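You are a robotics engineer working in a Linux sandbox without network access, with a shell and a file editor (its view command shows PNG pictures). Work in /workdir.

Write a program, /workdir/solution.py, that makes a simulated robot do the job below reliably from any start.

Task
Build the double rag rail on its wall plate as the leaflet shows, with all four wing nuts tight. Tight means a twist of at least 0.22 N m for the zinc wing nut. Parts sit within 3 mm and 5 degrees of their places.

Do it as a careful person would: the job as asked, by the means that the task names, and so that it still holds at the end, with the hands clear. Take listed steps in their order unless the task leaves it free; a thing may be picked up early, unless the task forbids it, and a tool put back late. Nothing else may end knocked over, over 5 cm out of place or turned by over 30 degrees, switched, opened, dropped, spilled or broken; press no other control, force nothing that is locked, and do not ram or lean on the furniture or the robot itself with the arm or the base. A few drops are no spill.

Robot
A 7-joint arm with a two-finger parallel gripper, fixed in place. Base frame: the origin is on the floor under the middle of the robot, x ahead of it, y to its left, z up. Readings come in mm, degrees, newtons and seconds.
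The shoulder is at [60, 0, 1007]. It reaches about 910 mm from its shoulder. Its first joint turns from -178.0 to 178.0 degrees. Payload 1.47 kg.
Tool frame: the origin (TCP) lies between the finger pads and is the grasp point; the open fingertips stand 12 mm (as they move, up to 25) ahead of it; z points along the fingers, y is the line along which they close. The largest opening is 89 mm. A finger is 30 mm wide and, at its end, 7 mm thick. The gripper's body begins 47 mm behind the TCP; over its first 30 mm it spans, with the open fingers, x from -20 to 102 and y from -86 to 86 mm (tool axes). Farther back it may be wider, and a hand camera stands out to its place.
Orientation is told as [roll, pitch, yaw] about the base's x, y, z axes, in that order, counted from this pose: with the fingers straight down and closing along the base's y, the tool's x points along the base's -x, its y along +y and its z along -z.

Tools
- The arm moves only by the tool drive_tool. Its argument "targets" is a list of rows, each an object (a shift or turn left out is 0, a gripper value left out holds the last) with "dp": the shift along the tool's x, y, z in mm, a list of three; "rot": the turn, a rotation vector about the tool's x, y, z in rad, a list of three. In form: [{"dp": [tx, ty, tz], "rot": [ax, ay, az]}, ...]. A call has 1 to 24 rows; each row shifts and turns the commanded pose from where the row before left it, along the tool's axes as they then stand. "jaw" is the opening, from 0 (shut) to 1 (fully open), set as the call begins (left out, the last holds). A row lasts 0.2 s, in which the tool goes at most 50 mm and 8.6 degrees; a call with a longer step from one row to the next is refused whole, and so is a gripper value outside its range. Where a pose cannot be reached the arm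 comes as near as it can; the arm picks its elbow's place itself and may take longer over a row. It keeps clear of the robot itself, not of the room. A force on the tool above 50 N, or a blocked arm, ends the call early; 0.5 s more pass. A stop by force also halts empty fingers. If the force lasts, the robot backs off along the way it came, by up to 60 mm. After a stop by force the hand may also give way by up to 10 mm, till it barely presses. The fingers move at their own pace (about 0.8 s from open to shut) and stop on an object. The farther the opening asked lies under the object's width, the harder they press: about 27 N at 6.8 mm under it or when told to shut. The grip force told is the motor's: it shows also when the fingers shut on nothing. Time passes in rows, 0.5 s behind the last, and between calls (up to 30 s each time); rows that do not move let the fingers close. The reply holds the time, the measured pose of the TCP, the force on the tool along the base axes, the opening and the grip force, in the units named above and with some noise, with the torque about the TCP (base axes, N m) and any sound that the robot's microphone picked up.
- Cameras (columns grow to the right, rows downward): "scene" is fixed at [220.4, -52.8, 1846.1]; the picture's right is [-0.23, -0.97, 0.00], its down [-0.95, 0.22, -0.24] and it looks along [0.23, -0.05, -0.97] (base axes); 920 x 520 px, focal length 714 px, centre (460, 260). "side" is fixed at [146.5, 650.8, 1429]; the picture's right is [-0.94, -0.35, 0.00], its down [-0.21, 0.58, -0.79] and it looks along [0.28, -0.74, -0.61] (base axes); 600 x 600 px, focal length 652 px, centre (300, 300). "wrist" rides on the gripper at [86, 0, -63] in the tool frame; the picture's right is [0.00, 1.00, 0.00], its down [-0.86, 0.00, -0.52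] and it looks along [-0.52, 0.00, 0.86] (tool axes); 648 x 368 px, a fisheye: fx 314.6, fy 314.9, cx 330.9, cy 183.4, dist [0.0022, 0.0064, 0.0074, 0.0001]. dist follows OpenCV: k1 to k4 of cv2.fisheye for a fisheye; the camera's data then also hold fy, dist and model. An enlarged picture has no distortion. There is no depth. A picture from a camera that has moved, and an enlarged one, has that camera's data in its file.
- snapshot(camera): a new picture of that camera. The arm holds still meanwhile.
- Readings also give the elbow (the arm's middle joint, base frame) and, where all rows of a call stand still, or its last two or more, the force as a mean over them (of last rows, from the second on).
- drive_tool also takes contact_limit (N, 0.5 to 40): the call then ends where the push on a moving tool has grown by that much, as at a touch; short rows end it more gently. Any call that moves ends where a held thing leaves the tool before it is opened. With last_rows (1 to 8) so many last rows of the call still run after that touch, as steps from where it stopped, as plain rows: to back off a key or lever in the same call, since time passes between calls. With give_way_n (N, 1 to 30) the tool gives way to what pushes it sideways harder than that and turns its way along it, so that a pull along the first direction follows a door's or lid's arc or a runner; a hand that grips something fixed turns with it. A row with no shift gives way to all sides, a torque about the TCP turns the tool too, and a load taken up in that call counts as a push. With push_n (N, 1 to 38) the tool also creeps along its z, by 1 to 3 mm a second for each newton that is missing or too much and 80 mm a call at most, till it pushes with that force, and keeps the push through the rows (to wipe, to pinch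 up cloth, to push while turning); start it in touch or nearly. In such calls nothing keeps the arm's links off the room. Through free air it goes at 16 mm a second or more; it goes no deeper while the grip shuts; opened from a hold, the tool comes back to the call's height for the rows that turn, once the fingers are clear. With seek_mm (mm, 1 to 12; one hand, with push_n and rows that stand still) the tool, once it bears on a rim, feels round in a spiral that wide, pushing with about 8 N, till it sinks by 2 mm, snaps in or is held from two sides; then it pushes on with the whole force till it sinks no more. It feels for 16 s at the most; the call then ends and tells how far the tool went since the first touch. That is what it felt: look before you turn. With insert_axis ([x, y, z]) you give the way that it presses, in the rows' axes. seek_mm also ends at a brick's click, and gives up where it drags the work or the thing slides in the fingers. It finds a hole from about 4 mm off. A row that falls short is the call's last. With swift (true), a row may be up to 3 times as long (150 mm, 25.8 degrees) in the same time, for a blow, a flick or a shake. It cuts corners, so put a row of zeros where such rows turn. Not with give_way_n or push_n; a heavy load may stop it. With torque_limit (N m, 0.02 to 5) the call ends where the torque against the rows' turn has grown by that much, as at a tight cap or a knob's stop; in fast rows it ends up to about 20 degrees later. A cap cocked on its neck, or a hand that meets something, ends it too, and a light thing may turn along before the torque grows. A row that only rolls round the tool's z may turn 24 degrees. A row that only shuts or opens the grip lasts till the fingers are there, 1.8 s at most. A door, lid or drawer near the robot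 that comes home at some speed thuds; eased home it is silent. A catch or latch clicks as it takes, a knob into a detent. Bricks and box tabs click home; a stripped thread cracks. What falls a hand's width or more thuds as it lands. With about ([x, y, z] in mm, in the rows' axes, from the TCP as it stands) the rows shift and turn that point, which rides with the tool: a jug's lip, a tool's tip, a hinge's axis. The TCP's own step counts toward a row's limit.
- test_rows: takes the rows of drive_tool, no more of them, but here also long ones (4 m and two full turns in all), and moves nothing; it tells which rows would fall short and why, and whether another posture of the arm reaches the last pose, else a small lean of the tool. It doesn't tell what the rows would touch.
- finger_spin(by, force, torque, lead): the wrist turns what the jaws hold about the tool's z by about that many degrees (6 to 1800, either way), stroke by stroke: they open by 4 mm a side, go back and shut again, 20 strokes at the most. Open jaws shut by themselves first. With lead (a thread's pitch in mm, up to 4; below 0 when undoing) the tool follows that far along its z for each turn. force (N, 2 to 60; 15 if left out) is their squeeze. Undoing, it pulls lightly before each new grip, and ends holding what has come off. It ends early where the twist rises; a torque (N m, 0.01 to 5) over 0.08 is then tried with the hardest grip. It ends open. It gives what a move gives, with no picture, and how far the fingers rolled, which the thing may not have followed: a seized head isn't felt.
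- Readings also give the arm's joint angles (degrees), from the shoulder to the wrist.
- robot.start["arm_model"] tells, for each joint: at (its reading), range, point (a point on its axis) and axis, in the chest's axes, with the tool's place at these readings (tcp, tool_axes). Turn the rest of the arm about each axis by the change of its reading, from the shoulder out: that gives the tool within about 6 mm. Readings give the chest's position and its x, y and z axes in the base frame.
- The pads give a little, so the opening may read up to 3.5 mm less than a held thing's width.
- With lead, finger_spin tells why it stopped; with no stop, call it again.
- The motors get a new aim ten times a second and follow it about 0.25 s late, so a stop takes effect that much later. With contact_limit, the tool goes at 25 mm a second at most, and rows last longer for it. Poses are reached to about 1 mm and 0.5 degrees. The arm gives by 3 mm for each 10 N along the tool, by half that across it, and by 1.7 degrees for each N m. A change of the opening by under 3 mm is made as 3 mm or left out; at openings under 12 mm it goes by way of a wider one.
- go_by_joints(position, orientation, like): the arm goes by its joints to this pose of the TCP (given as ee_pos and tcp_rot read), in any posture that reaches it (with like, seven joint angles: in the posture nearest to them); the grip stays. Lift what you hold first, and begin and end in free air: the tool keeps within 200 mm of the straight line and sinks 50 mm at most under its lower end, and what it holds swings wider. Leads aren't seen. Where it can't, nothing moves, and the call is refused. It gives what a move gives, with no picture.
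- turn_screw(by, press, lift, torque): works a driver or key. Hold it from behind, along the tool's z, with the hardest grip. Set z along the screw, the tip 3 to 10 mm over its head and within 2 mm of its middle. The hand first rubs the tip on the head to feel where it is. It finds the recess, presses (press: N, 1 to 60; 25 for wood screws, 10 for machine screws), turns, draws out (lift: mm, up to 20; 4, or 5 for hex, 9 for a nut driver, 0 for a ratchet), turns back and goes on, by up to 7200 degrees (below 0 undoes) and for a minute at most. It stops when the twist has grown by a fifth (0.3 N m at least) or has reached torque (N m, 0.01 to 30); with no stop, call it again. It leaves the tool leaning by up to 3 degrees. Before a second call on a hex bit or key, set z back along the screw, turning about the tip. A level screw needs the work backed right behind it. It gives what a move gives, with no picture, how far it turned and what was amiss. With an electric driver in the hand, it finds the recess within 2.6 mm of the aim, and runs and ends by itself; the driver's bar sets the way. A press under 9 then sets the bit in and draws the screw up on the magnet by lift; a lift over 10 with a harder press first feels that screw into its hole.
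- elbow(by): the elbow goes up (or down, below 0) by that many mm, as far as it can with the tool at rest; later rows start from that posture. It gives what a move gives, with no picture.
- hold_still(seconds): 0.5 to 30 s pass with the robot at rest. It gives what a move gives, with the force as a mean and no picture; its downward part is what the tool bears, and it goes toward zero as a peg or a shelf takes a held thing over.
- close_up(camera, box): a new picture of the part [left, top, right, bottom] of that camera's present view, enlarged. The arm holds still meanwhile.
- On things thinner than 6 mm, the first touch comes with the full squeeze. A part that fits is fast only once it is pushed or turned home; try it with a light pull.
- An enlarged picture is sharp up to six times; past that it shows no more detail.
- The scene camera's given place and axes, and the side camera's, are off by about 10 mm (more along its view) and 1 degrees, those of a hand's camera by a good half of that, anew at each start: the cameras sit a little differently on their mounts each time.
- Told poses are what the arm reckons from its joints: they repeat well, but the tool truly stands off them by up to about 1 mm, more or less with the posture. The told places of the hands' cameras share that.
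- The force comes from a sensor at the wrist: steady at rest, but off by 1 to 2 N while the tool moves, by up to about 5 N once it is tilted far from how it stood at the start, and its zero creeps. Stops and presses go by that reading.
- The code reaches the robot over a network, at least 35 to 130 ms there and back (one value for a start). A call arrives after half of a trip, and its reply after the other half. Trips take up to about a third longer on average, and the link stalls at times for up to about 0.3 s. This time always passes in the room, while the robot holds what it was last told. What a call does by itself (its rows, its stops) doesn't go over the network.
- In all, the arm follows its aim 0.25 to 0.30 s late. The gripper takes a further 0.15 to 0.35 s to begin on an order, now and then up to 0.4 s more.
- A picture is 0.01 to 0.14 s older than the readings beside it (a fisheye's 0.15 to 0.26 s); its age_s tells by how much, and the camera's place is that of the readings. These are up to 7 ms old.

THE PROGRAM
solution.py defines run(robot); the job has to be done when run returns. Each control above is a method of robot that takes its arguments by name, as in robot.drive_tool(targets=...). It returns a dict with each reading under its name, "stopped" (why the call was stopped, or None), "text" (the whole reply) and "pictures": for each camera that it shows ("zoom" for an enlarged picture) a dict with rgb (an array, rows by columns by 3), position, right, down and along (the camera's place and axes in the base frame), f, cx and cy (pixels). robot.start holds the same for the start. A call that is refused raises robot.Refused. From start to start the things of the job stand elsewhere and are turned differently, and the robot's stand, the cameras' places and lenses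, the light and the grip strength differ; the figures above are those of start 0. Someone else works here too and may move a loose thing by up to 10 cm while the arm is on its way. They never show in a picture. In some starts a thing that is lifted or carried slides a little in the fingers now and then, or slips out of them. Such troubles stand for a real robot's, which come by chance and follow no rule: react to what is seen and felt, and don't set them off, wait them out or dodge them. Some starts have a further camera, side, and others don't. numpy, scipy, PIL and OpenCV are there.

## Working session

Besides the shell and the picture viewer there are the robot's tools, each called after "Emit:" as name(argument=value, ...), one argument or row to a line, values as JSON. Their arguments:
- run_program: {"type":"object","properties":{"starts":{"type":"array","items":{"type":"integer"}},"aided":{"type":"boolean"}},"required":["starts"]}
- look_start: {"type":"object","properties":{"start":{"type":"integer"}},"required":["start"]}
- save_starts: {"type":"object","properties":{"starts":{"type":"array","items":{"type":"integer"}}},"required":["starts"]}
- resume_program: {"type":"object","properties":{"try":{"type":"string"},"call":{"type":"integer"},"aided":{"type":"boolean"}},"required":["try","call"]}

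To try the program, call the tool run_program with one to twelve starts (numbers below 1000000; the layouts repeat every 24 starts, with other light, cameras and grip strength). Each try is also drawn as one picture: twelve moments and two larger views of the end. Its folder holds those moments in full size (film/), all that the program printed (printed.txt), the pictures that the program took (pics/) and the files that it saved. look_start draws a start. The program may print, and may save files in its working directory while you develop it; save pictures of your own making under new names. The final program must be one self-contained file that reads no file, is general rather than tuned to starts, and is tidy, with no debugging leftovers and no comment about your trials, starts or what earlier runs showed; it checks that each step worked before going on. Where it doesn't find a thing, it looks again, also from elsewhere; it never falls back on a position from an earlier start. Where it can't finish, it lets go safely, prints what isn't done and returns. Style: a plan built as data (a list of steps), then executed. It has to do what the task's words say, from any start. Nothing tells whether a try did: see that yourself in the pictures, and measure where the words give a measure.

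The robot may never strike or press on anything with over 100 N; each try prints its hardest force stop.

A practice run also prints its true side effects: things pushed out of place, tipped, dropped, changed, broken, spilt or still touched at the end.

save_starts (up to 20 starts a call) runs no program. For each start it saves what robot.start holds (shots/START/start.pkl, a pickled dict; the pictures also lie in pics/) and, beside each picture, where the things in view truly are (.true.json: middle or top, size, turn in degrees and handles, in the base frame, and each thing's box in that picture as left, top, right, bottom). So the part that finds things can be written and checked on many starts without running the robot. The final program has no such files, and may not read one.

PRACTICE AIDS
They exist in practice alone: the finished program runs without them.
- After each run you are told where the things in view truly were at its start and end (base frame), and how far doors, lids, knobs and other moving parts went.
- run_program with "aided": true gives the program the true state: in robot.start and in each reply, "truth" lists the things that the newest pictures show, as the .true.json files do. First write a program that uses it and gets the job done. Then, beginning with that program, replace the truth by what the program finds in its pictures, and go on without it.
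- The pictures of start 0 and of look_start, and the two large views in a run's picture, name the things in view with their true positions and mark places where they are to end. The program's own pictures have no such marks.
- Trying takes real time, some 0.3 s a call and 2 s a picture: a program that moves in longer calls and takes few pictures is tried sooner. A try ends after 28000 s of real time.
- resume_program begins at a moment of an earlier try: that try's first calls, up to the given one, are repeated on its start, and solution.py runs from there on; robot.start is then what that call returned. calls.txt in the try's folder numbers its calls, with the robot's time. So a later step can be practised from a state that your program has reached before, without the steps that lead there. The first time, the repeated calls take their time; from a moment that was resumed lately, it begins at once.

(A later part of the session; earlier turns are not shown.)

```bash
cd /workdir; ls; wc -l src/*.py; cat mk.sh mkd.sh mkr.sh
```

```text
__pycache__
mk.sh
mkd.sh
mkr.sh
pics
runs
shots
solution.py
src
src_bak1
src_bak2
src_bak3
start0
tmp
    74 src/10_math.py
   120 src/20_shape.py
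   118 src/25_parts.py
   173 src/30_fit.py
   182 src/40_arm.py
    62 src/45_eye.py
   202 src/50_map.py
   169 src/60_scene.py
    94 src/70_work.py
   164 src/72_find.py
   134 src/75_grasp.py
   239 src/77_handle.py
   175 src/80_build.py
   167 src/85_nut.py
    45 src/88_plan.py
    60 src/base0.py
    29 src/cam0.py
    12 src/d_full.py
     8 src/d_res.py
     1 src/d_rng.py
    50 src/dev_log.py
    18 src/dev_rec.py
     2 src/dev_state.py
     7 src/dev_util.py
    20 src/e1.py
    31 src/e10.py
    18 src/e11.py
    36 src/e12.py
    30 src/e2.py
    18 src/e3.py
    39 src/e4.py
    21 src/e5.py
    28 src/e6.py
     7 src/e7.py
    20 src/e8.py
    23 src/e9.py
  2596 total
#!/bin/bash
cd /workdir/src; cat "$@" > ../solution.py; python3 -m py_compile ../solution.py
#!/bin/bash
cd /workdir; ./mk.sh $(cd src; ls [1-8][0-9]_*.py) dev_log.py "$@"
#!/bin/bash
# mkr.sh RUN TAG files...
cd /workdir; python3 - "$1" "$2" <<'P'
import sys,zlib,base64,pickle,glob
d=glob.glob(f'runs/{sys.argv[1]}*')[0]
b=open(f'{d}/state_{sys.argv[2]}.pkl','rb').read(); print(d,'call',pickle.loads(b)['calls'])
open('src/dev_state.py','w').write('import zlib\nSTATE = pickle.loads(zlib.decompress(base64.b64decode(%r)))\n'%base64.b64encode(zlib.compress(b)).decode())
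P
shift; shift; ./mkd.sh dev_state.py "$@"
```

```bash
cd /workdir/src; cat 10_math.py 20_shape.py 25_parts.py
```

```text
import contextlib
import functools
import itertools
import math
from dataclasses import dataclass, field, replace

import cv2
import numpy as np
from scipy.optimize import least_squares
from scipy.spatial.transform import Rotation

# ---------------------------------------------------------------------------
# Vectors and poses (mm and degrees; a pose is a 4x4 matrix)
# ---------------------------------------------------------------------------

X, Y, Z = np.eye(3)
inv = np.linalg.inv
norm = np.linalg.norm


def unit(v):
    return v / np.maximum(norm(v, axis=-1, keepdims=True), 1e-12)


def wrap(angle):
    return (angle + 180.0) % 360.0 - 180.0


def heading(v):
    return math.degrees(math.atan2(v[1], v[0]))


def angle_between(a, b):
    return math.degrees(math.atan2(norm(np.cross(a, b)), np.dot(a, b)))


def pose(axes=None, place=None):
    T = np.eye(4)
    if axes is not None:
        T[:3, :3] = axes
    if place is not None:
        T[:3, 3] = place
    return T


def shift(v):
    return pose(place=v)


def turn(rotation_vector, about=None):
    """Rotation by a vector in degrees, round the origin or round a point."""
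    T = pose(Rotation.from_rotvec(rotation_vector, degrees=True).as_matrix())
    return T if about is None else shift(about) @ T @ shift(-np.asarray(about))


def rotation_of(T):
    return Rotation.from_matrix(T[:3, :3]).as_rotvec(degrees=True)


def frame(place, z, x):
    """Pose with that z axis and an x axis as near to x as can be."""
    z = unit(np.asarray(z, float))
    y = unit(np.cross(z, x))
    return pose(np.column_stack([np.cross(y, z), y, z]), place)


def apply(T, points):
    return np.asarray(points, float) @ T[:3, :3].T + T[:3, 3]


def bearing(angle):
    return turn(Z * angle)[:3, 0]


# ---------------------------------------------------------------------------
# Shapes: what a part's edges look like, and what it hides
# ---------------------------------------------------------------------------

def spokes(axis, count):
    t = np.arange(count) * 2 * math.pi / count
    u, v = frame(None, axis, X + Y + Z)[:3, :2].T
    return np.outer(np.cos(t), u) + np.outer(np.sin(t), v)


class Solid:
    """A convex body."""

    def __init__(self, corners, normals):
        self.corners, self.normals, self.offsets = corners, normals, (corners @ normals.T).max(0)


class Shape:
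    """Samples along sharp edges, round rods (whose outline depends on the view) and convex solids."""

    def __init__(self, step):
        self.step = step
        self.points, self.tangents = np.zeros((0, 3)), np.zeros((0, 3))
        self.rods, self.solids = [], []

    def add(self, points, tangents):
        self.points = np.vstack([self.points, points])
        self.tangents = np.vstack([self.tangents, np.broadcast_to(unit(tangents), points.shape)])

    def spread(self, a, b):
        n = max(1, round(norm(b - a) / self.step))
        return a + np.outer((np.arange(n) + 0.5) / n, b - a)

    def line(self, a, b):
        self.add(self.spread(a, b), b - a)

    def loop(self, outline):
        for i, corner in enumerate(outline):
            self.line(outline[i - 1], corner)

    def ring(self, centre, axis, radius):
        out = spokes(axis, max(16, round(3 * math.pi * radius / self.step)))
        self.add(centre + radius * out, np.cross(axis, out))

    def solid(self, outline, extent):
        """A convex outline drawn out along a vector."""
        sides = unit(np.cross(np.roll(outline, -1, 0) - outline, extent))
        sides *= np.sign(np.sum(sides * (outline - outline.mean(0)), 1))[:, None]
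        normals = np.vstack([sides, unit(extent), -unit(extent)])
        self.solids.append(Solid(np.vstack([outline, outline + extent]), normals))

    def prism(self, outline, extent, creases=None):
        """The edges of an outline drawn out along a vector; creases lists its sharp corners."""
        self.loop(outline)
        self.loop(outline + extent)
        for corner in outline if creases is None else outline[list(creases)]:
            self.line(corner, corner + extent)

    def box(self, low, high, edges=True):
        (x0, y0, z0), (x1, y1, z1) = low, high
        outline = np.array([[x0, y0, z0], [x1, y0, z0], [x1, y1, z0], [x0, y1, z0]], float)
        self.solid(outline, Z * (z1 - z0))
        if edges:
            self.prism(outline, Z * (z1 - z0))

    def rod(self, a, b, radius):
        self.rods.append((self.spread(a, b), unit(b - a), radius))
        self.solid(a + radius * spokes(b - a, 16), b - a)

    def edges_from(self, eye):
        """The edge samples and their tangents, as seen from a point in the shape's frame."""
        points, tangents = [self.points], [self.tangents]
        for spine, axis, radius in self.rods:
            across = eye - spine[0] - axis * np.dot(eye - spine[0], axis)
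            k = min(radius / max(norm(across), 1e-6), 1.0)
            for side in (-1, 1):
                points.append(spine + radius * (k * unit(across)
                                                + side * math.sqrt(1 - k * k) * np.cross(axis, unit(across))))
                tangents.append(np.broadcast_to(axis, spine.shape))
        return np.vstack(points), np.vstack(tangents)

    def skin(self):
        """Points on the sides of the solids."""
        def between(a, b):
            return np.linspace(a, b, 2 + int(np.max(norm(b - a, axis=-1)) / 2.5))

        sides = (between(*np.split(solid.corners, 2)) for solid in self.solids)
        return np.vstack([between(side, np.roll(side, 1, axis=1))[:-1].reshape(-1, 3) for side in sides])

    def solids_at(self, T):
        return [Solid(apply(T, solid.corners), solid.normals @ T[:3, :3].T) for solid in self.solids]


def hidden(points, solids, eye):
    """Which of the points lie in one of the solids, or behind it as seen from the eye."""
    result = np.zeros(len(points), bool)
    for solid in solids:
        rate = (eye - points) @ solid.normals.T
        at = (solid.offsets - 0.15 - points @ solid.normals.T) / np.where(np.abs(rate) < 1e-9, 1e-9, rate)
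        result |= np.where(rate < 0, at, 0).max(1, initial=0) < np.where(rate >= 0, at, 1).min(1, initial=1)
    return result


def corners(size):
    return np.array(list(itertools.product((-0.5, 0.5), repeat=3))) * size


def box_distance(points, T, size):
    """How far each point is from a box; below 0 within it."""
    out = np.abs((points - T[:3, 3]) @ T[:3, :3]) - np.divide(size, 2)
    return norm(np.maximum(out, 0), axis=1) + np.minimum(out.max(1), 0)


def box_points(low, high, step):
    """Points on the faces of a box."""
    axes = [np.linspace(a, b, 1 + math.ceil(abs(b - a) / step)) for a, b in zip(low, high)]
    grid = np.stack(np.meshgrid(*axes), -1).reshape(-1, 3)
    return grid[np.any(np.isclose(grid, low) | np.isclose(grid, high), axis=1)]


# ---------------------------------------------------------------------------
# The kit. A part's frame has its origin in the middle, x along it and z up as it is built in.
# ---------------------------------------------------------------------------

TABLE_Z = 740.0
BOARD_SIZE = np.array([750.0, 290.0, 9.0])
BOARD_Z = TABLE_Z + BOARD_SIZE[2]
BOARD_RESTS = ([((x, y, 2.5), (11, 5, 5)) for x in (-137, 137) for y in (-121, -99, -63, -41)]
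               + [((x, -72.5, 4.5), (8, 90, 9)) for x in (-335, 335)])
PLATE_SIZE = np.array([310.0, 135.0, 18.0])
STUD_X, STUD_Y, STUD_TOP = 110.0, 43.0, 85.0
FOOT_TOP = 20.0
GROOVE_Y = 20.0
THREAD_PITCH = 1.25


def board_shape():
    """The board; its origin lies in the middle of its top."""
    shape = Shape(8.0)
    low, high = BOARD_SIZE * [-0.5, -0.5, -1], BOARD_SIZE * [0.5, 0.5, 0]
    shape.box(low, high, edges=False)
    top = corners(BOARD_SIZE * [1, 1, 0])
    for a, b in ((0, 4), (2, 6), (0, 2), (2, 0), (4, 6), (6, 4)):    # the short ends count twice
        shape.line(top[a], top[b])
    return shape


def plate_shape():
    """The wall plate; its origin lies in the middle of its underside."""
    shape = Shape(3.0)
    shape.box(PLATE_SIZE * [-0.5, -0.5, 0], PLATE_SIZE * [0.5, 0.5, 1], edges=False)
    for x in (-STUD_X, STUD_X):
        shape.loop(corners((55, 115, 0))[[0, 2, 6, 4]] + [x, 0, FOOT_TOP])
        for side in (-1, 1):
            for rivet in (-21, 21):
                shape.ring(np.array([x + rivet, 30 * side, FOOT_TOP + 0.2]), Z, 3.5)
            stud = np.array([x, STUD_Y * side, 0])
            shape.rod(stud + Z * FOOT_TOP, stud + Z * (STUD_TOP - 1), 3.85)
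            shape.ring(stud + Z * STUD_TOP, Z, 3.0)
    return shape


def block_shape(width, height, grooves=0):
    """A block with two holes; grooves is 1 for grooves on top, -1 for grooves beneath."""
    shape = Shape(2.5)
    w, h = width / 2, height / 2
    if grooves:
        t = np.radians(np.linspace(3.4, 176.6, 9))
        outline = [[-56, -w, h], [-56, -w, -h], [56, -w, -h], [56, -w, h]]
        outline += [[x + 8.5 * math.cos(a), -w, 8 - 8.5 * math.sin(a)] for x in (GROOVE_Y, -GROOVE_Y) for a in t]
        shape.prism(np.array(outline) * [1, 1, grooves], Y * width, (0, 1, 2, 3, 4, 12, 13, 21))
        for x0, x1, top in ((-56, 56, -0.5), (-56, -28.5, h), (-11.5, 11.5, h), (28.5, 56, h)):
            shape.box((x0, -w, -h * grooves), (x1, w, top * grooves), edges=False)
    else:
        shape.box((-56, -w, -h), (56, w, h))
    for x, z in itertools.product((-STUD_Y, STUD_Y), (-h, h)):
        shape.ring(np.array([x, 0, z]), Z, 4.9)
    return shape


def bar_shape(ends=(-X, X)):
    """A bar is known by its black caps: the tube mirrors what is round it and shows no outline."""
    shape = Shape(1.5)
    shape.solid(X * -128.5 + 8.0 * spokes(X, 24), X * 257)
    for end in ends:
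        shape.rod(end * 128.5, end * 143, 11.0)
        for at, radius in ((128.5, 11), (143, 11), (146, 8)):
            shape.ring(end * at, X, radius)
    return shape


def nut_shape():
    shape = Shape(1.3)
    shape.rod(Z * -9.55, Z * -0.45, 8.0)
    for z, radius in itertools.product((-9.55, -0.45), (4.2, 7.95)):
        shape.ring(Z * z, Z, radius)
    wing = np.array([[x, -2.0, z] for x, z in ((7.4, -7.4), (13.8, -4.8), (18.6, 3.3), (18.4, 5.6), (17.2, 8.2),
                                               (15.9, 9.3), (11.7, 8.7), (10.6, 7.4), (7.3, 0.6))])
    for side in (-1, 1):
        shape.prism(wing * [side, 1, 1], Y * 4, creases=(1,))
        shape.solid(wing * [side, 1, 1], Y * 4)
    return shape


@dataclass(eq=False)
class Kind:
    name: str
    shape: Shape
    size: tuple
    colour: str
    level: float            # height of its middle over the plate's underside, once built in
    bite: float             # how far the fingertips should reach down the faces that they hold
    two_sided: bool = False  # may be built in either face up

    def skin(self):
        """Points on its surface."""
        return self.shape.skin()


BOARD = board_shape()
PLATE = plate_shape()
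CAP = bar_shape([X])
CAP_X = 137.0
SPACER = Kind("spacer block", block_shape(26, 20), (112, 26, 20), "pale", 30.0, 13.0, True)
SADDLE = Kind("lower saddle", block_shape(26, 15, 1), (112, 26, 15), "black", 47.5, 11.5)
BAR = Kind("rail bar", bar_shape(), (292, 22, 22), "capped", 55.0, 9.0, True)
CLAMP = Kind("upper clamp", block_shape(26, 15, -1), (112, 26, 15), "green", 62.5, 7.0)
STRAP = Kind("steel strap", block_shape(25.5, 4), (112, 26, 4), "pale", 72.0, 7.0, True)
NUT = Kind("wing nut", nut_shape(), (38, 16, 20), "small", 84.0, 7.0)

FEET = {"left": (-STUD_X, 0), "right": (STUD_X, 0)}
GROOVES = {"far": (0, GROOVE_Y), "near": (0, -GROOVE_Y)}
STUDS = {f"{row} {side}": (x, y) for side, (x, _) in FEET.items() for row, y in (("near", -STUD_Y), ("far", STUD_Y))}
SPOTS = {CLAMP: FEET, BAR: GROOVES, SADDLE: FEET, SPACER: FEET, STRAP: FEET, NUT: STUDS}    # where on the plate
KIT = {kind: len(spots) for kind, spots in SPOTS.items()}
```

```bash
cd /workdir/src; cat 30_fit.py 40_arm.py 45_eye.py
```

```text
# ---------------------------------------------------------------------------
# Pictures, and fitting shapes to their edges
# ---------------------------------------------------------------------------

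FINE = (3.0, 2.0, 1.4, 0.9, 0.6)    # how far (mm) a fit looks for edges, round by round


def camera_pose(picture):
    axes = np.column_stack([picture["right"], picture["down"], picture["along"]])
    return pose(Rotation.from_matrix(axes).as_matrix(), picture["position"])


class View:
    """A picture without distortion, with its camera's pose and the solids known to block the sight."""

    def __init__(self, picture, tool, mount, solids):
        self.tool, self.camera = tool, tool @ mount
        self.f, self.centre = picture["f"], np.array([picture["cx"], picture["cy"]]) - 0.5
        self.rgb = cv2.GaussianBlur(picture["rgb"].astype(np.float32), (0, 0), 0.7)
        self.tone = np.sqrt(self.rgb + 4.0)
        self.size = np.array(self.rgb.shape[1::-1])
        self.solids = [solid for solid in solids if self.takes_in(solid.corners)]

    def takes_in(self, points):
        px = self.pixels(points)
        return np.all(px.max(0) > 0) and np.all(px.min(0) < self.size)

    def pixels(self, points):
        q = apply(inv(self.camera), points)
        return q[..., :2] / np.maximum(q[..., 2:], 1e-3) * self.f + self.centre

    def shows(self, points, margin=3):
        px = self.pixels(points)
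        inside = np.all((px > margin) & (px < self.size - 1 - margin), axis=1)
        inside[inside] = ~hidden(points[inside], self.solids, self.camera[:3, 3])
        return inside

    def sample(self, image, px):
        px = px.astype(np.float32)
        return cv2.remap(image, px[..., 0], px[..., 1], cv2.INTER_LINEAR, borderMode=cv2.BORDER_REPLICATE)

    def visible_edges(self, shape, T):
        eye = apply(inv(T), self.camera[:3, 3])
        points, tangents = shape.edges_from(eye)
        world = apply(T, points)
        seen = ~hidden(points, shape.solids, eye) & self.shows(world)
        seen &= norm(np.cross(tangents, unit(eye - points)), axis=1) > 0.25
        return world[seen], tangents[seen] @ T[:3, :3].T

    def edge_maps(self):
        """For eight directions, how near each pixel of a picture a third the size is to an edge across them."""
        small = cv2.resize(self.tone, None, fx=1 / 3, fy=1 / 3, interpolation=cv2.INTER_AREA)
        dx, dy = cv2.Sobel(small, -1, 1, 0, scale=0.25), cv2.Sobel(small, -1, 0, 1, scale=0.25)
        maps = np.array([norm(dx * math.cos(a) + dy * math.sin(a), axis=2) for a in np.arange(8) * math.pi / 8])
        strongest = maps.max(0) + 1e-6
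        ridge = np.maximum(strongest - 0.6 * cv2.blur(strongest, (7, 7)) - 0.1, 0)
        maps = (maps / strongest) ** 8 * ridge / (ridge + 0.3)
        return np.array([cv2.GaussianBlur(cv2.dilate(m, np.ones((3, 3))), (0, 0), 1.0) for m in maps])

    def slide(self, shape, T, radius):
        """Slides the shape across the picture by up to radius mm to where its edges match best.

        Returns the match (0 to 1) and the new pose.
        """
        points, tangents = self.visible_edges(shape, T)
        if len(points) < 20:
            return 0.0, T
        px = self.pixels(points)
        along = self.pixels(points + 0.1 * tangents) - px
        direction = np.round(np.arctan2(-along[:, 0], along[:, 1]) * 8 / math.pi).astype(int) % 8
        cell = 3 * apply(inv(self.camera), points)[:, 2].mean() / self.f
        steps = np.arange(-int(radius / cell / 2), int(radius / cell / 2) + 1) * 2
        columns, rows = (np.clip(np.round((px[:, i, None] - 1) / 3).astype(int) + steps, 0,
                                 self.edge_maps.shape[2 - i] - 1) for i in (0, 1))
        match = self.edge_maps[direction[:, None, None], rows[:, :, None], columns[:, None, :]].mean(0)
        row, column = np.unravel_index(match.argmax(), match.shape)
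        way = self.camera[:3, :2] @ steps[[column, row]] * cell
        return float(match.max()), shift(way) @ T

    def find_edges(self, points, tangents, reach):
        """Looks across each edge sample for steps in the picture, up to reach mm to either side.

        Returns the steps' offsets (pixels) and strengths (0 to 1), and how each sample's own
        offset grows as it moves in the base frame.
        """
        px = self.pixels(points)
        along = unit(self.pixels(points + 0.1 * tangents) - px)
        across = along[:, ::-1] * [1, -1]
        gain = np.column_stack([np.sum((self.pixels(points + 0.1 * a) - px) * across, 1) * 10 for a in (X, Y, Z)])
        half = int(reach * np.median(norm(gain, axis=1))) + 4
        steps = np.arange(-half, half + 1)
        track = px[:, None] + steps[None, :, None] * across[:, None]
        profile = sum(self.sample(self.tone, track + k * along[:, None]) for k in (-3, -1.5, 0, 1.5, 3)) / 5
        slope = norm(profile[:, 2:] - profile[:, :-2], axis=2)
        left, mid, right = slope[:, :-2], slope[:, 1:-1], slope[:, 2:]
        peaks = np.where((mid >= left) & (mid > right), mid, 0)
        offsets = steps[2:-2] + 0.5 * (left - right) / np.minimum(left - 2 * mid + right, -1e-6)
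        best = np.argsort(-peaks, axis=1)[:, :5]
        peaks, offsets = np.take_along_axis(peaks, best, 1), np.take_along_axis(offsets, best, 1)
        floor = 2.0 * np.percentile(slope, 30) + 0.05
        excess = np.maximum(peaks - floor, 0)
        return np.where(peaks > 0, offsets, 0), excess / (excess + 0.25), gain


def settle_on_edges(jacobian, offsets, strengths, spread, prior, pull):
    """The small motion that lays edge samples on the steps found, by annealed soft matching."""
    motion = np.zeros(jacobian.shape[1])
    for sigma in np.geomspace(max(spread, 1.0), max(spread / 4, 0.8), 8):
        miss = offsets - (jacobian @ motion)[:, None]
        weight = strengths * np.exp(-0.5 * (miss / sigma) ** 2)
        weight /= weight.sum(1, keepdims=True) + 0.15
        total = weight.sum(1)
        motion = np.linalg.solve(jacobian.T @ (jacobian * total[:, None]) / sigma ** 2 + prior,
                                 jacobian.T @ (weight * offsets).sum(1) / sigma ** 2 + prior @ pull)
    miss = offsets - (jacobian @ motion)[:, None]
    return motion, float(np.mean((strengths * np.exp(-0.5 * (miss / 1.2) ** 2)).max(1)))


def motion_jacobian(points, gain, pivot):
    return np.hstack([gain, np.cross(points - pivot, gain) * math.pi / 180])


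def moved(T, motion):
    return shift(motion[:3]) @ turn(motion[3:6], T[:3, 3]) @ T


def fit(shape, guess, views, reaches=FINE, slack=(20, 20, 20, 20, 20, 20)):
    """The pose near guess at which the shape's edges lie on the pictures' edges, and a score of 0 to 1.

    slack tells how far the pose may stray: mm along, then degrees about, the base's x, y and z.
    """
    T, score = guess, 0.0
    prior = np.diag(8.0 / np.square(slack))
    for reach in reaches:
        found = []
        for view in views:
            points, tangents = view.visible_edges(shape, T)
            if len(points) >= 10:
                offsets, strengths, gain = view.find_edges(points, tangents, reach)
                found.append((motion_jacobian(points, gain, T[:3, 3]), offsets, strengths))
        if not found:
            return T, 0.0
        jacobian, offsets, strengths = (np.vstack(part) for part in zip(*found))
        spread = 0.5 * reach * np.median(norm(jacobian[:, :3], axis=1))
        back = np.concatenate([guess[:3, 3] - T[:3, 3], rotation_of(guess @ inv(T))])
        motion, score = settle_on_edges(jacobian, offsets, strengths, spread, prior, back)
        T = moved(T, motion)
    return T, score


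def sighted(shape, T, views, radius):
    """Slides the shape across each view; returns the mean match and the pose where the lines of sight meet."""
    matrix, vector, total = 1e-3 * np.eye(3), 1e-3 * T[:3, 3], 0.0
    for view in views:
        match, slid = view.slide(shape, T, radius)
        sight = unit(slid[:3, 3] - view.camera[:3, 3])
        across = np.eye(3) - np.outer(sight, sight)
        matrix, vector, total = matrix + match * across, vector + match * across @ slid[:3, 3], total + match
    return total / len(views), pose(T[:3, :3], np.linalg.solve(matrix, vector))


def search(shape, guesses, views, radius, keep=4, reaches=FINE, **options):
    """The best fit, as (pose, score), from the likeliest of the guesses, which may be radius mm off."""
    slid = sorted((sighted(shape, T, views, radius) for T in guesses), key=lambda found: -found[0])
    return max((fit(shape, T, views, reaches, **options) for _, T in slid[:keep]), key=lambda found: found[1])


def along_sight(T, view, offsets):
    """The pose moved away from the camera by each of the offsets."""
    return [shift(view.camera[:3, 2] * offset) @ T for offset in offsets]


# ---------------------------------------------------------------------------
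# The hand and the arm
# ---------------------------------------------------------------------------

FULL_OPENING = 88.8
FINGERS_DOWN = turn(X * 180)
WRIST = Z * -247.0      # in the tool's frame


def tip_reach(opening):
    """How far the fingertips stand ahead of the TCP; the fingers swing on links of 55 mm."""
    return math.sqrt(55.0 ** 2 - (opening / 2 - 8.9) ** 2) - 30.0


def hand_boxes(opening):
    """The hand as boxes in the tool's frame: (low corner, high corner, room to keep round it)."""
    gap, tip = opening / 2, tip_reach(opening)
    knuckle = 52 + 34 * (opening / FULL_OPENING) ** 0.7
    finger = [((-15, gap, tip - 40), (15, gap + 7, tip), 1.0),
              ((-8, gap + 7, tip - 41), (8, gap + 14, tip - 7.8), 1.0),
              ((-14, gap + 2, -47), (14, gap + 17, tip - 41), 2.0),
              ((-10, gap + 17, -47), (10, gap + 28, tip - 46), 2.0),
              ((-10, gap + 28, -77), (10, knuckle, tip - 56), 3.0)]
    twin = [((a[0], -b[1], a[2]), (b[0], -a[1], b[2]), room) for a, b, room in finger]
    return finger + twin + [((-24, -52, -77), (24, 52, -46), 4.0),      # the body
                            ((66, -22, -92), (108, 22, -47), 5.0),      # the camera
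                            ((-61, -18, -138), (-38, 18, -95), 5.0),    # the box on its back
                            ((-38, -55, -150), (70, 55, -77), 5.0),
                            ((-50, -50, -290), (50, 50, -150), 15.0)]


@functools.lru_cache(maxsize=None)
def hand_points(opening):
    """Points on the hand, each with the room to keep round it."""
    clouds = [(box_points(low, high, 4 + 1.5 * room), room) for low, high, room in hand_boxes(opening)]
    return np.vstack([c for c, _ in clouds]), np.concatenate([np.full(len(c), room) for c, room in clouds])


def hand_shape(opening):
    """What of the hand can stand in its own camera's way."""
    shape = Shape(1.0)
    for low, high, _ in hand_boxes(opening)[:-4]:
        shape.box(np.subtract(low, [1, 0, 1]), np.add(high, [1, 0, 1]), edges=False)
    return shape


def upright_tool(place, camera_heading):
    return shift(place) @ turn(Z * camera_heading) @ FINGERS_DOWN


def straight(start, goal, step, degrees=8.0):
    """Poses along a straight line, the start left out."""
    way, spin = goal[:3, 3] - start[:3, 3], rotation_of(goal @ inv(start))
    n = max(1, math.ceil(norm(way) / step), math.ceil(norm(spin) / degrees))
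    return [moved(start, np.concatenate([way, spin]) * (i + 1) / n) for i in range(n)]


class Setback(Exception):
    """Something did not work; a new look and a new try may mend it."""


class Arm:
    """Moves the tool through poses in the base frame and keeps the last readings."""

    def __init__(self, robot):
        self.robot = robot
        self.shoulder = np.add(robot.start["chest position"], robot.start["arm_model"]["point"][0])
        self.note(robot.start)
        self.aim = self.pose
        self.resting = True

    def note(self, reply):
        self.reply = reply
        axes = Rotation.from_euler("xyz", reply["tcp_rot"], degrees=True).as_matrix() @ np.diag([-1.0, 1.0, -1.0])
        self.pose = pose(axes, reply["ee_pos"])
        self.opening = reply["gripper_width"]
        return reply

    def rows(self, poses):
        steps = (inv(a) @ b for a, b in zip([self.aim] + poses, poses))
        return [{"dp": s[:3, 3].tolist(), "rot": np.radians(rotation_of(s)).tolist()} for s in steps]

    def drive(self, poses, **options):
        """Runs through the poses; tells whether it got to the last without being stopped."""
        self.resting = False
        for first in range(0, len(poses), 24):
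            chunk = poses[first:first + 24]
            reply = self.note(self.robot.drive_tool(targets=self.rows(chunk), **options))
            if reply["stopped"] or "out of reach" in reply["text"]:
                self.aim = self.pose
                return False
            self.aim = chunk[-1]
        return True

    def line(self, goal, step=30.0, **options):
        return self.drive(straight(self.aim, goal, step), **options)

    def rest(self):
        if not self.resting:
            self.note(self.robot.hold_still(seconds=0.5))
            self.resting = True

    def reckon(self):
        """In free air: corrects the pose that the arm is thought to aim at by the readings."""
        off = np.concatenate([self.pose[:3, 3] - self.aim[:3, 3], rotation_of(self.pose @ inv(self.aim))])
        self.aim = moved(self.aim, off if norm(off[:3]) > 1.5 else 0.6 * off)

    def trim(self, goal, within=0.65):
        """In free air: goes to the goal and takes out what the tool stands off it."""
        for _ in range(5):
            self.line(goal)
            self.rest()
            off = inv(goal) @ self.pose
            if np.abs(off[:3, 3]).max() <= within and np.abs(rotation_of(off)).max() <= 0.45:
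                return
            self.reckon()
        if norm(off[:3, 3]) > 2:
            raise Setback("the arm does not get to its place")

    def raise_elbow(self):
        """The elbow drifts sideways and down over many moves; this brings it back up."""
        across = unit(np.cross(Z, apply(self.pose, WRIST) - self.shoulder))
        if abs(np.dot(self.reply["elbow"] - self.shoulder, across)) > 110:
            self.note(self.robot.elbow(by=300))

    @property
    def twisted(self):
        """Whether the shoulder or the wrist has turned over, which costs the arm much of its range."""
        joints = self.reply["joint angles"]
        return abs(wrap(joints[0] - heading(apply(self.pose, WRIST) - self.shoulder))) > 80 or abs(joints[4]) > 125

    def untwist(self):
        """In wide free air: brings the joints back to their plain posture."""
        polar = self.polar(self.pose)
        with contextlib.suppress(self.robot.Refused):
            self.note(self.robot.go_by_joints(position=self.reply["ee_pos"], orientation=self.reply["tcp_rot"],
                                              like=[polar[1], 0, 0, 100, 0, 80, -polar[5]]))
        self.aim, self.resting = self.pose, False

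    def jaws(self, opening):
        self.drive([self.aim], jaw=float(np.clip(opening / FULL_OPENING, 0, 1)))

    def reaches(self, poses):
        """Whether the arm can follow these poses from where it stands."""
        if len(poses) > 24:
            poses = [poses[i] for i in np.linspace(0, len(poses) - 1, 24).round().astype(int)]
        return "fall short" not in self.robot.test_rows(targets=self.rows(poses))["text"]

    def polar(self, T):
        """A pose as reach, bearing, height, lean (two parts) and the camera's heading from straight out."""
        out = T[:3, 3] - self.shoulder
        local = turn(Z * -heading(out)) @ T
        lean = unit(np.cross(-Z, local[:3, 2])) * angle_between(-Z, local[:3, 2])
        return np.array([norm(out[:2]), heading(out), T[2, 3], *lean[:2], heading((turn(-lean) @ local)[:3, 0])])

    def from_polar(self, polar):
        reach, angle, height, lean_x, lean_y, spin = polar
        place = self.shoulder * [1, 1, 0] + bearing(angle) * reach + Z * height
        return shift(place) @ turn(Z * angle) @ turn([lean_x, lean_y, 0]) @ turn(Z * spin) @ FINGERS_DOWN

    def swing(self, start, goal):
        """Poses round the shoulder from start to goal, which keep the wrist's roll within its range."""
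        a, b = self.polar(start), self.polar(goal)
        roll = self.reply["joint angles"][6]
        a[5] = wrap(a[5] + roll) - roll
        for n in itertools.count(1):
            poses = [self.from_polar(a + (b - a) * i / n) for i in range(n + 1)]
            if all(len(straight(p, q, 40.0)) == 1 for p, q in zip(poses, poses[1:])):
                return poses[1:]

    def span(self, T):
        """How far the arm has to stretch from its shoulder for a pose."""
        wrist = apply(T, WRIST) - self.shoulder
        along = np.dot(wrist, T[:3, 2])
        return math.hypot(along, math.sqrt(max(wrist @ wrist - along ** 2, 0)) - 76)

    def strain(self, T):
        """0 for a pose that suits the arm, 1 or more for one that it will hardly reach."""
        span, (*_, inward, spin) = self.span(T), self.polar(T)
        return max(0.0, (span - 600) / 45, (190 - span) / 50, (abs(spin) - 125) / 42, (-inward - 30) / 10)


# ---------------------------------------------------------------------------
# The camera on the hand
# ---------------------------------------------------------------------------

class Eye:
    """Takes enlarged wrist pictures, and knows where the camera sits on the tool."""

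    def __init__(self, arm):
        self.arm = arm
        self.lens = arm.robot.start["pictures"]["wrist"]
        self.told_mount = self.mount = inv(arm.pose) @ camera_pose(self.lens)

    def fisheye_pixel(self, slope):
        t = math.atan(norm(slope))
        bent = t * (1 + sum(k * t ** (2 * i + 2) for i, k in enumerate(self.lens["dist"])))
        return [self.lens["cx"], self.lens["cy"]] + unit(slope) * bent * [self.lens["f"], self.lens["fy"]]

    def look(self, points, pad, solids=()):
        """A view that takes in the points and pad mm round them."""
        self.arm.rest()
        tool = self.arm.pose
        q = apply(inv(tool @ self.mount), np.atleast_2d(points))
        depth = np.maximum(q[:, 2:], 30.0)
        low, high = ((q[:, :2] - pad) / depth).min(0), ((q[:, :2] + pad) / depth).max(0)
        middle, half = (low + high) / 2, np.array([max(*(high - low) / 2, 0.17), 0])
        height, width = self.lens["rgb"].shape[:2]
        left = int(np.clip(self.fisheye_pixel(middle - half)[0], 0, width - 60))
        right = int(np.clip(self.fisheye_pixel(middle + half)[0], left + 60, width))
        row = int(np.clip(self.fisheye_pixel(middle)[1], 4, height - 4))
        picture = self.arm.robot.close_up(camera="wrist", box=[left, row - 4, right, row + 4])["pictures"]["zoom"]
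        return View(picture, tool, self.mount, [*hand_shape(self.arm.opening).solids_at(tool), *solids])

    def station(self, point, distance, camera_heading, lean=(0, 0, 0)):
        """The tool's pose from which the camera has the point straight ahead."""
        T = turn(lean) @ upright_tool(None, camera_heading)
        return shift(point - apply(T @ self.mount, Z * distance)) @ T

    def overhead(self, point, distance, camera_heading):
        """The station from which the camera looks straight down."""
        lean = np.cross(bearing(camera_heading), Z) * angle_between(self.mount[:3, 2], Z)
        return self.station(point, distance, camera_heading, lean)

    def calibrate(self, sightings, marks):
        """Sets the camera's mount so that all sightings of one thing at rest agree.

        A sighting is (the tool's pose, the thing's pose in the camera's frame), and marks are points
        of the thing. Returns the thing's pose and how far each sighting is off it.
        """
        first = sightings[0][0] @ self.mount @ sightings[0][1]

        def misses(x):
            mount, places = moved(self.told_mount, x[:6]), apply(moved(first, x[6:]), marks)
            return np.array([apply(tool @ mount @ seen, marks) - places for tool, seen in sightings])

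        def residuals(x):
            return np.concatenate([misses(x).ravel(), x[:6] / [10, 10, 10, 1.5, 1.5, 1.5]])

        x = least_squares(residuals, np.zeros(12), loss="soft_l1", f_scale=0.5).x
        self.mount = moved(self.told_mount, x[:6])
        return moved(first, x[6:]), norm(misses(x), axis=2).mean(1)
```

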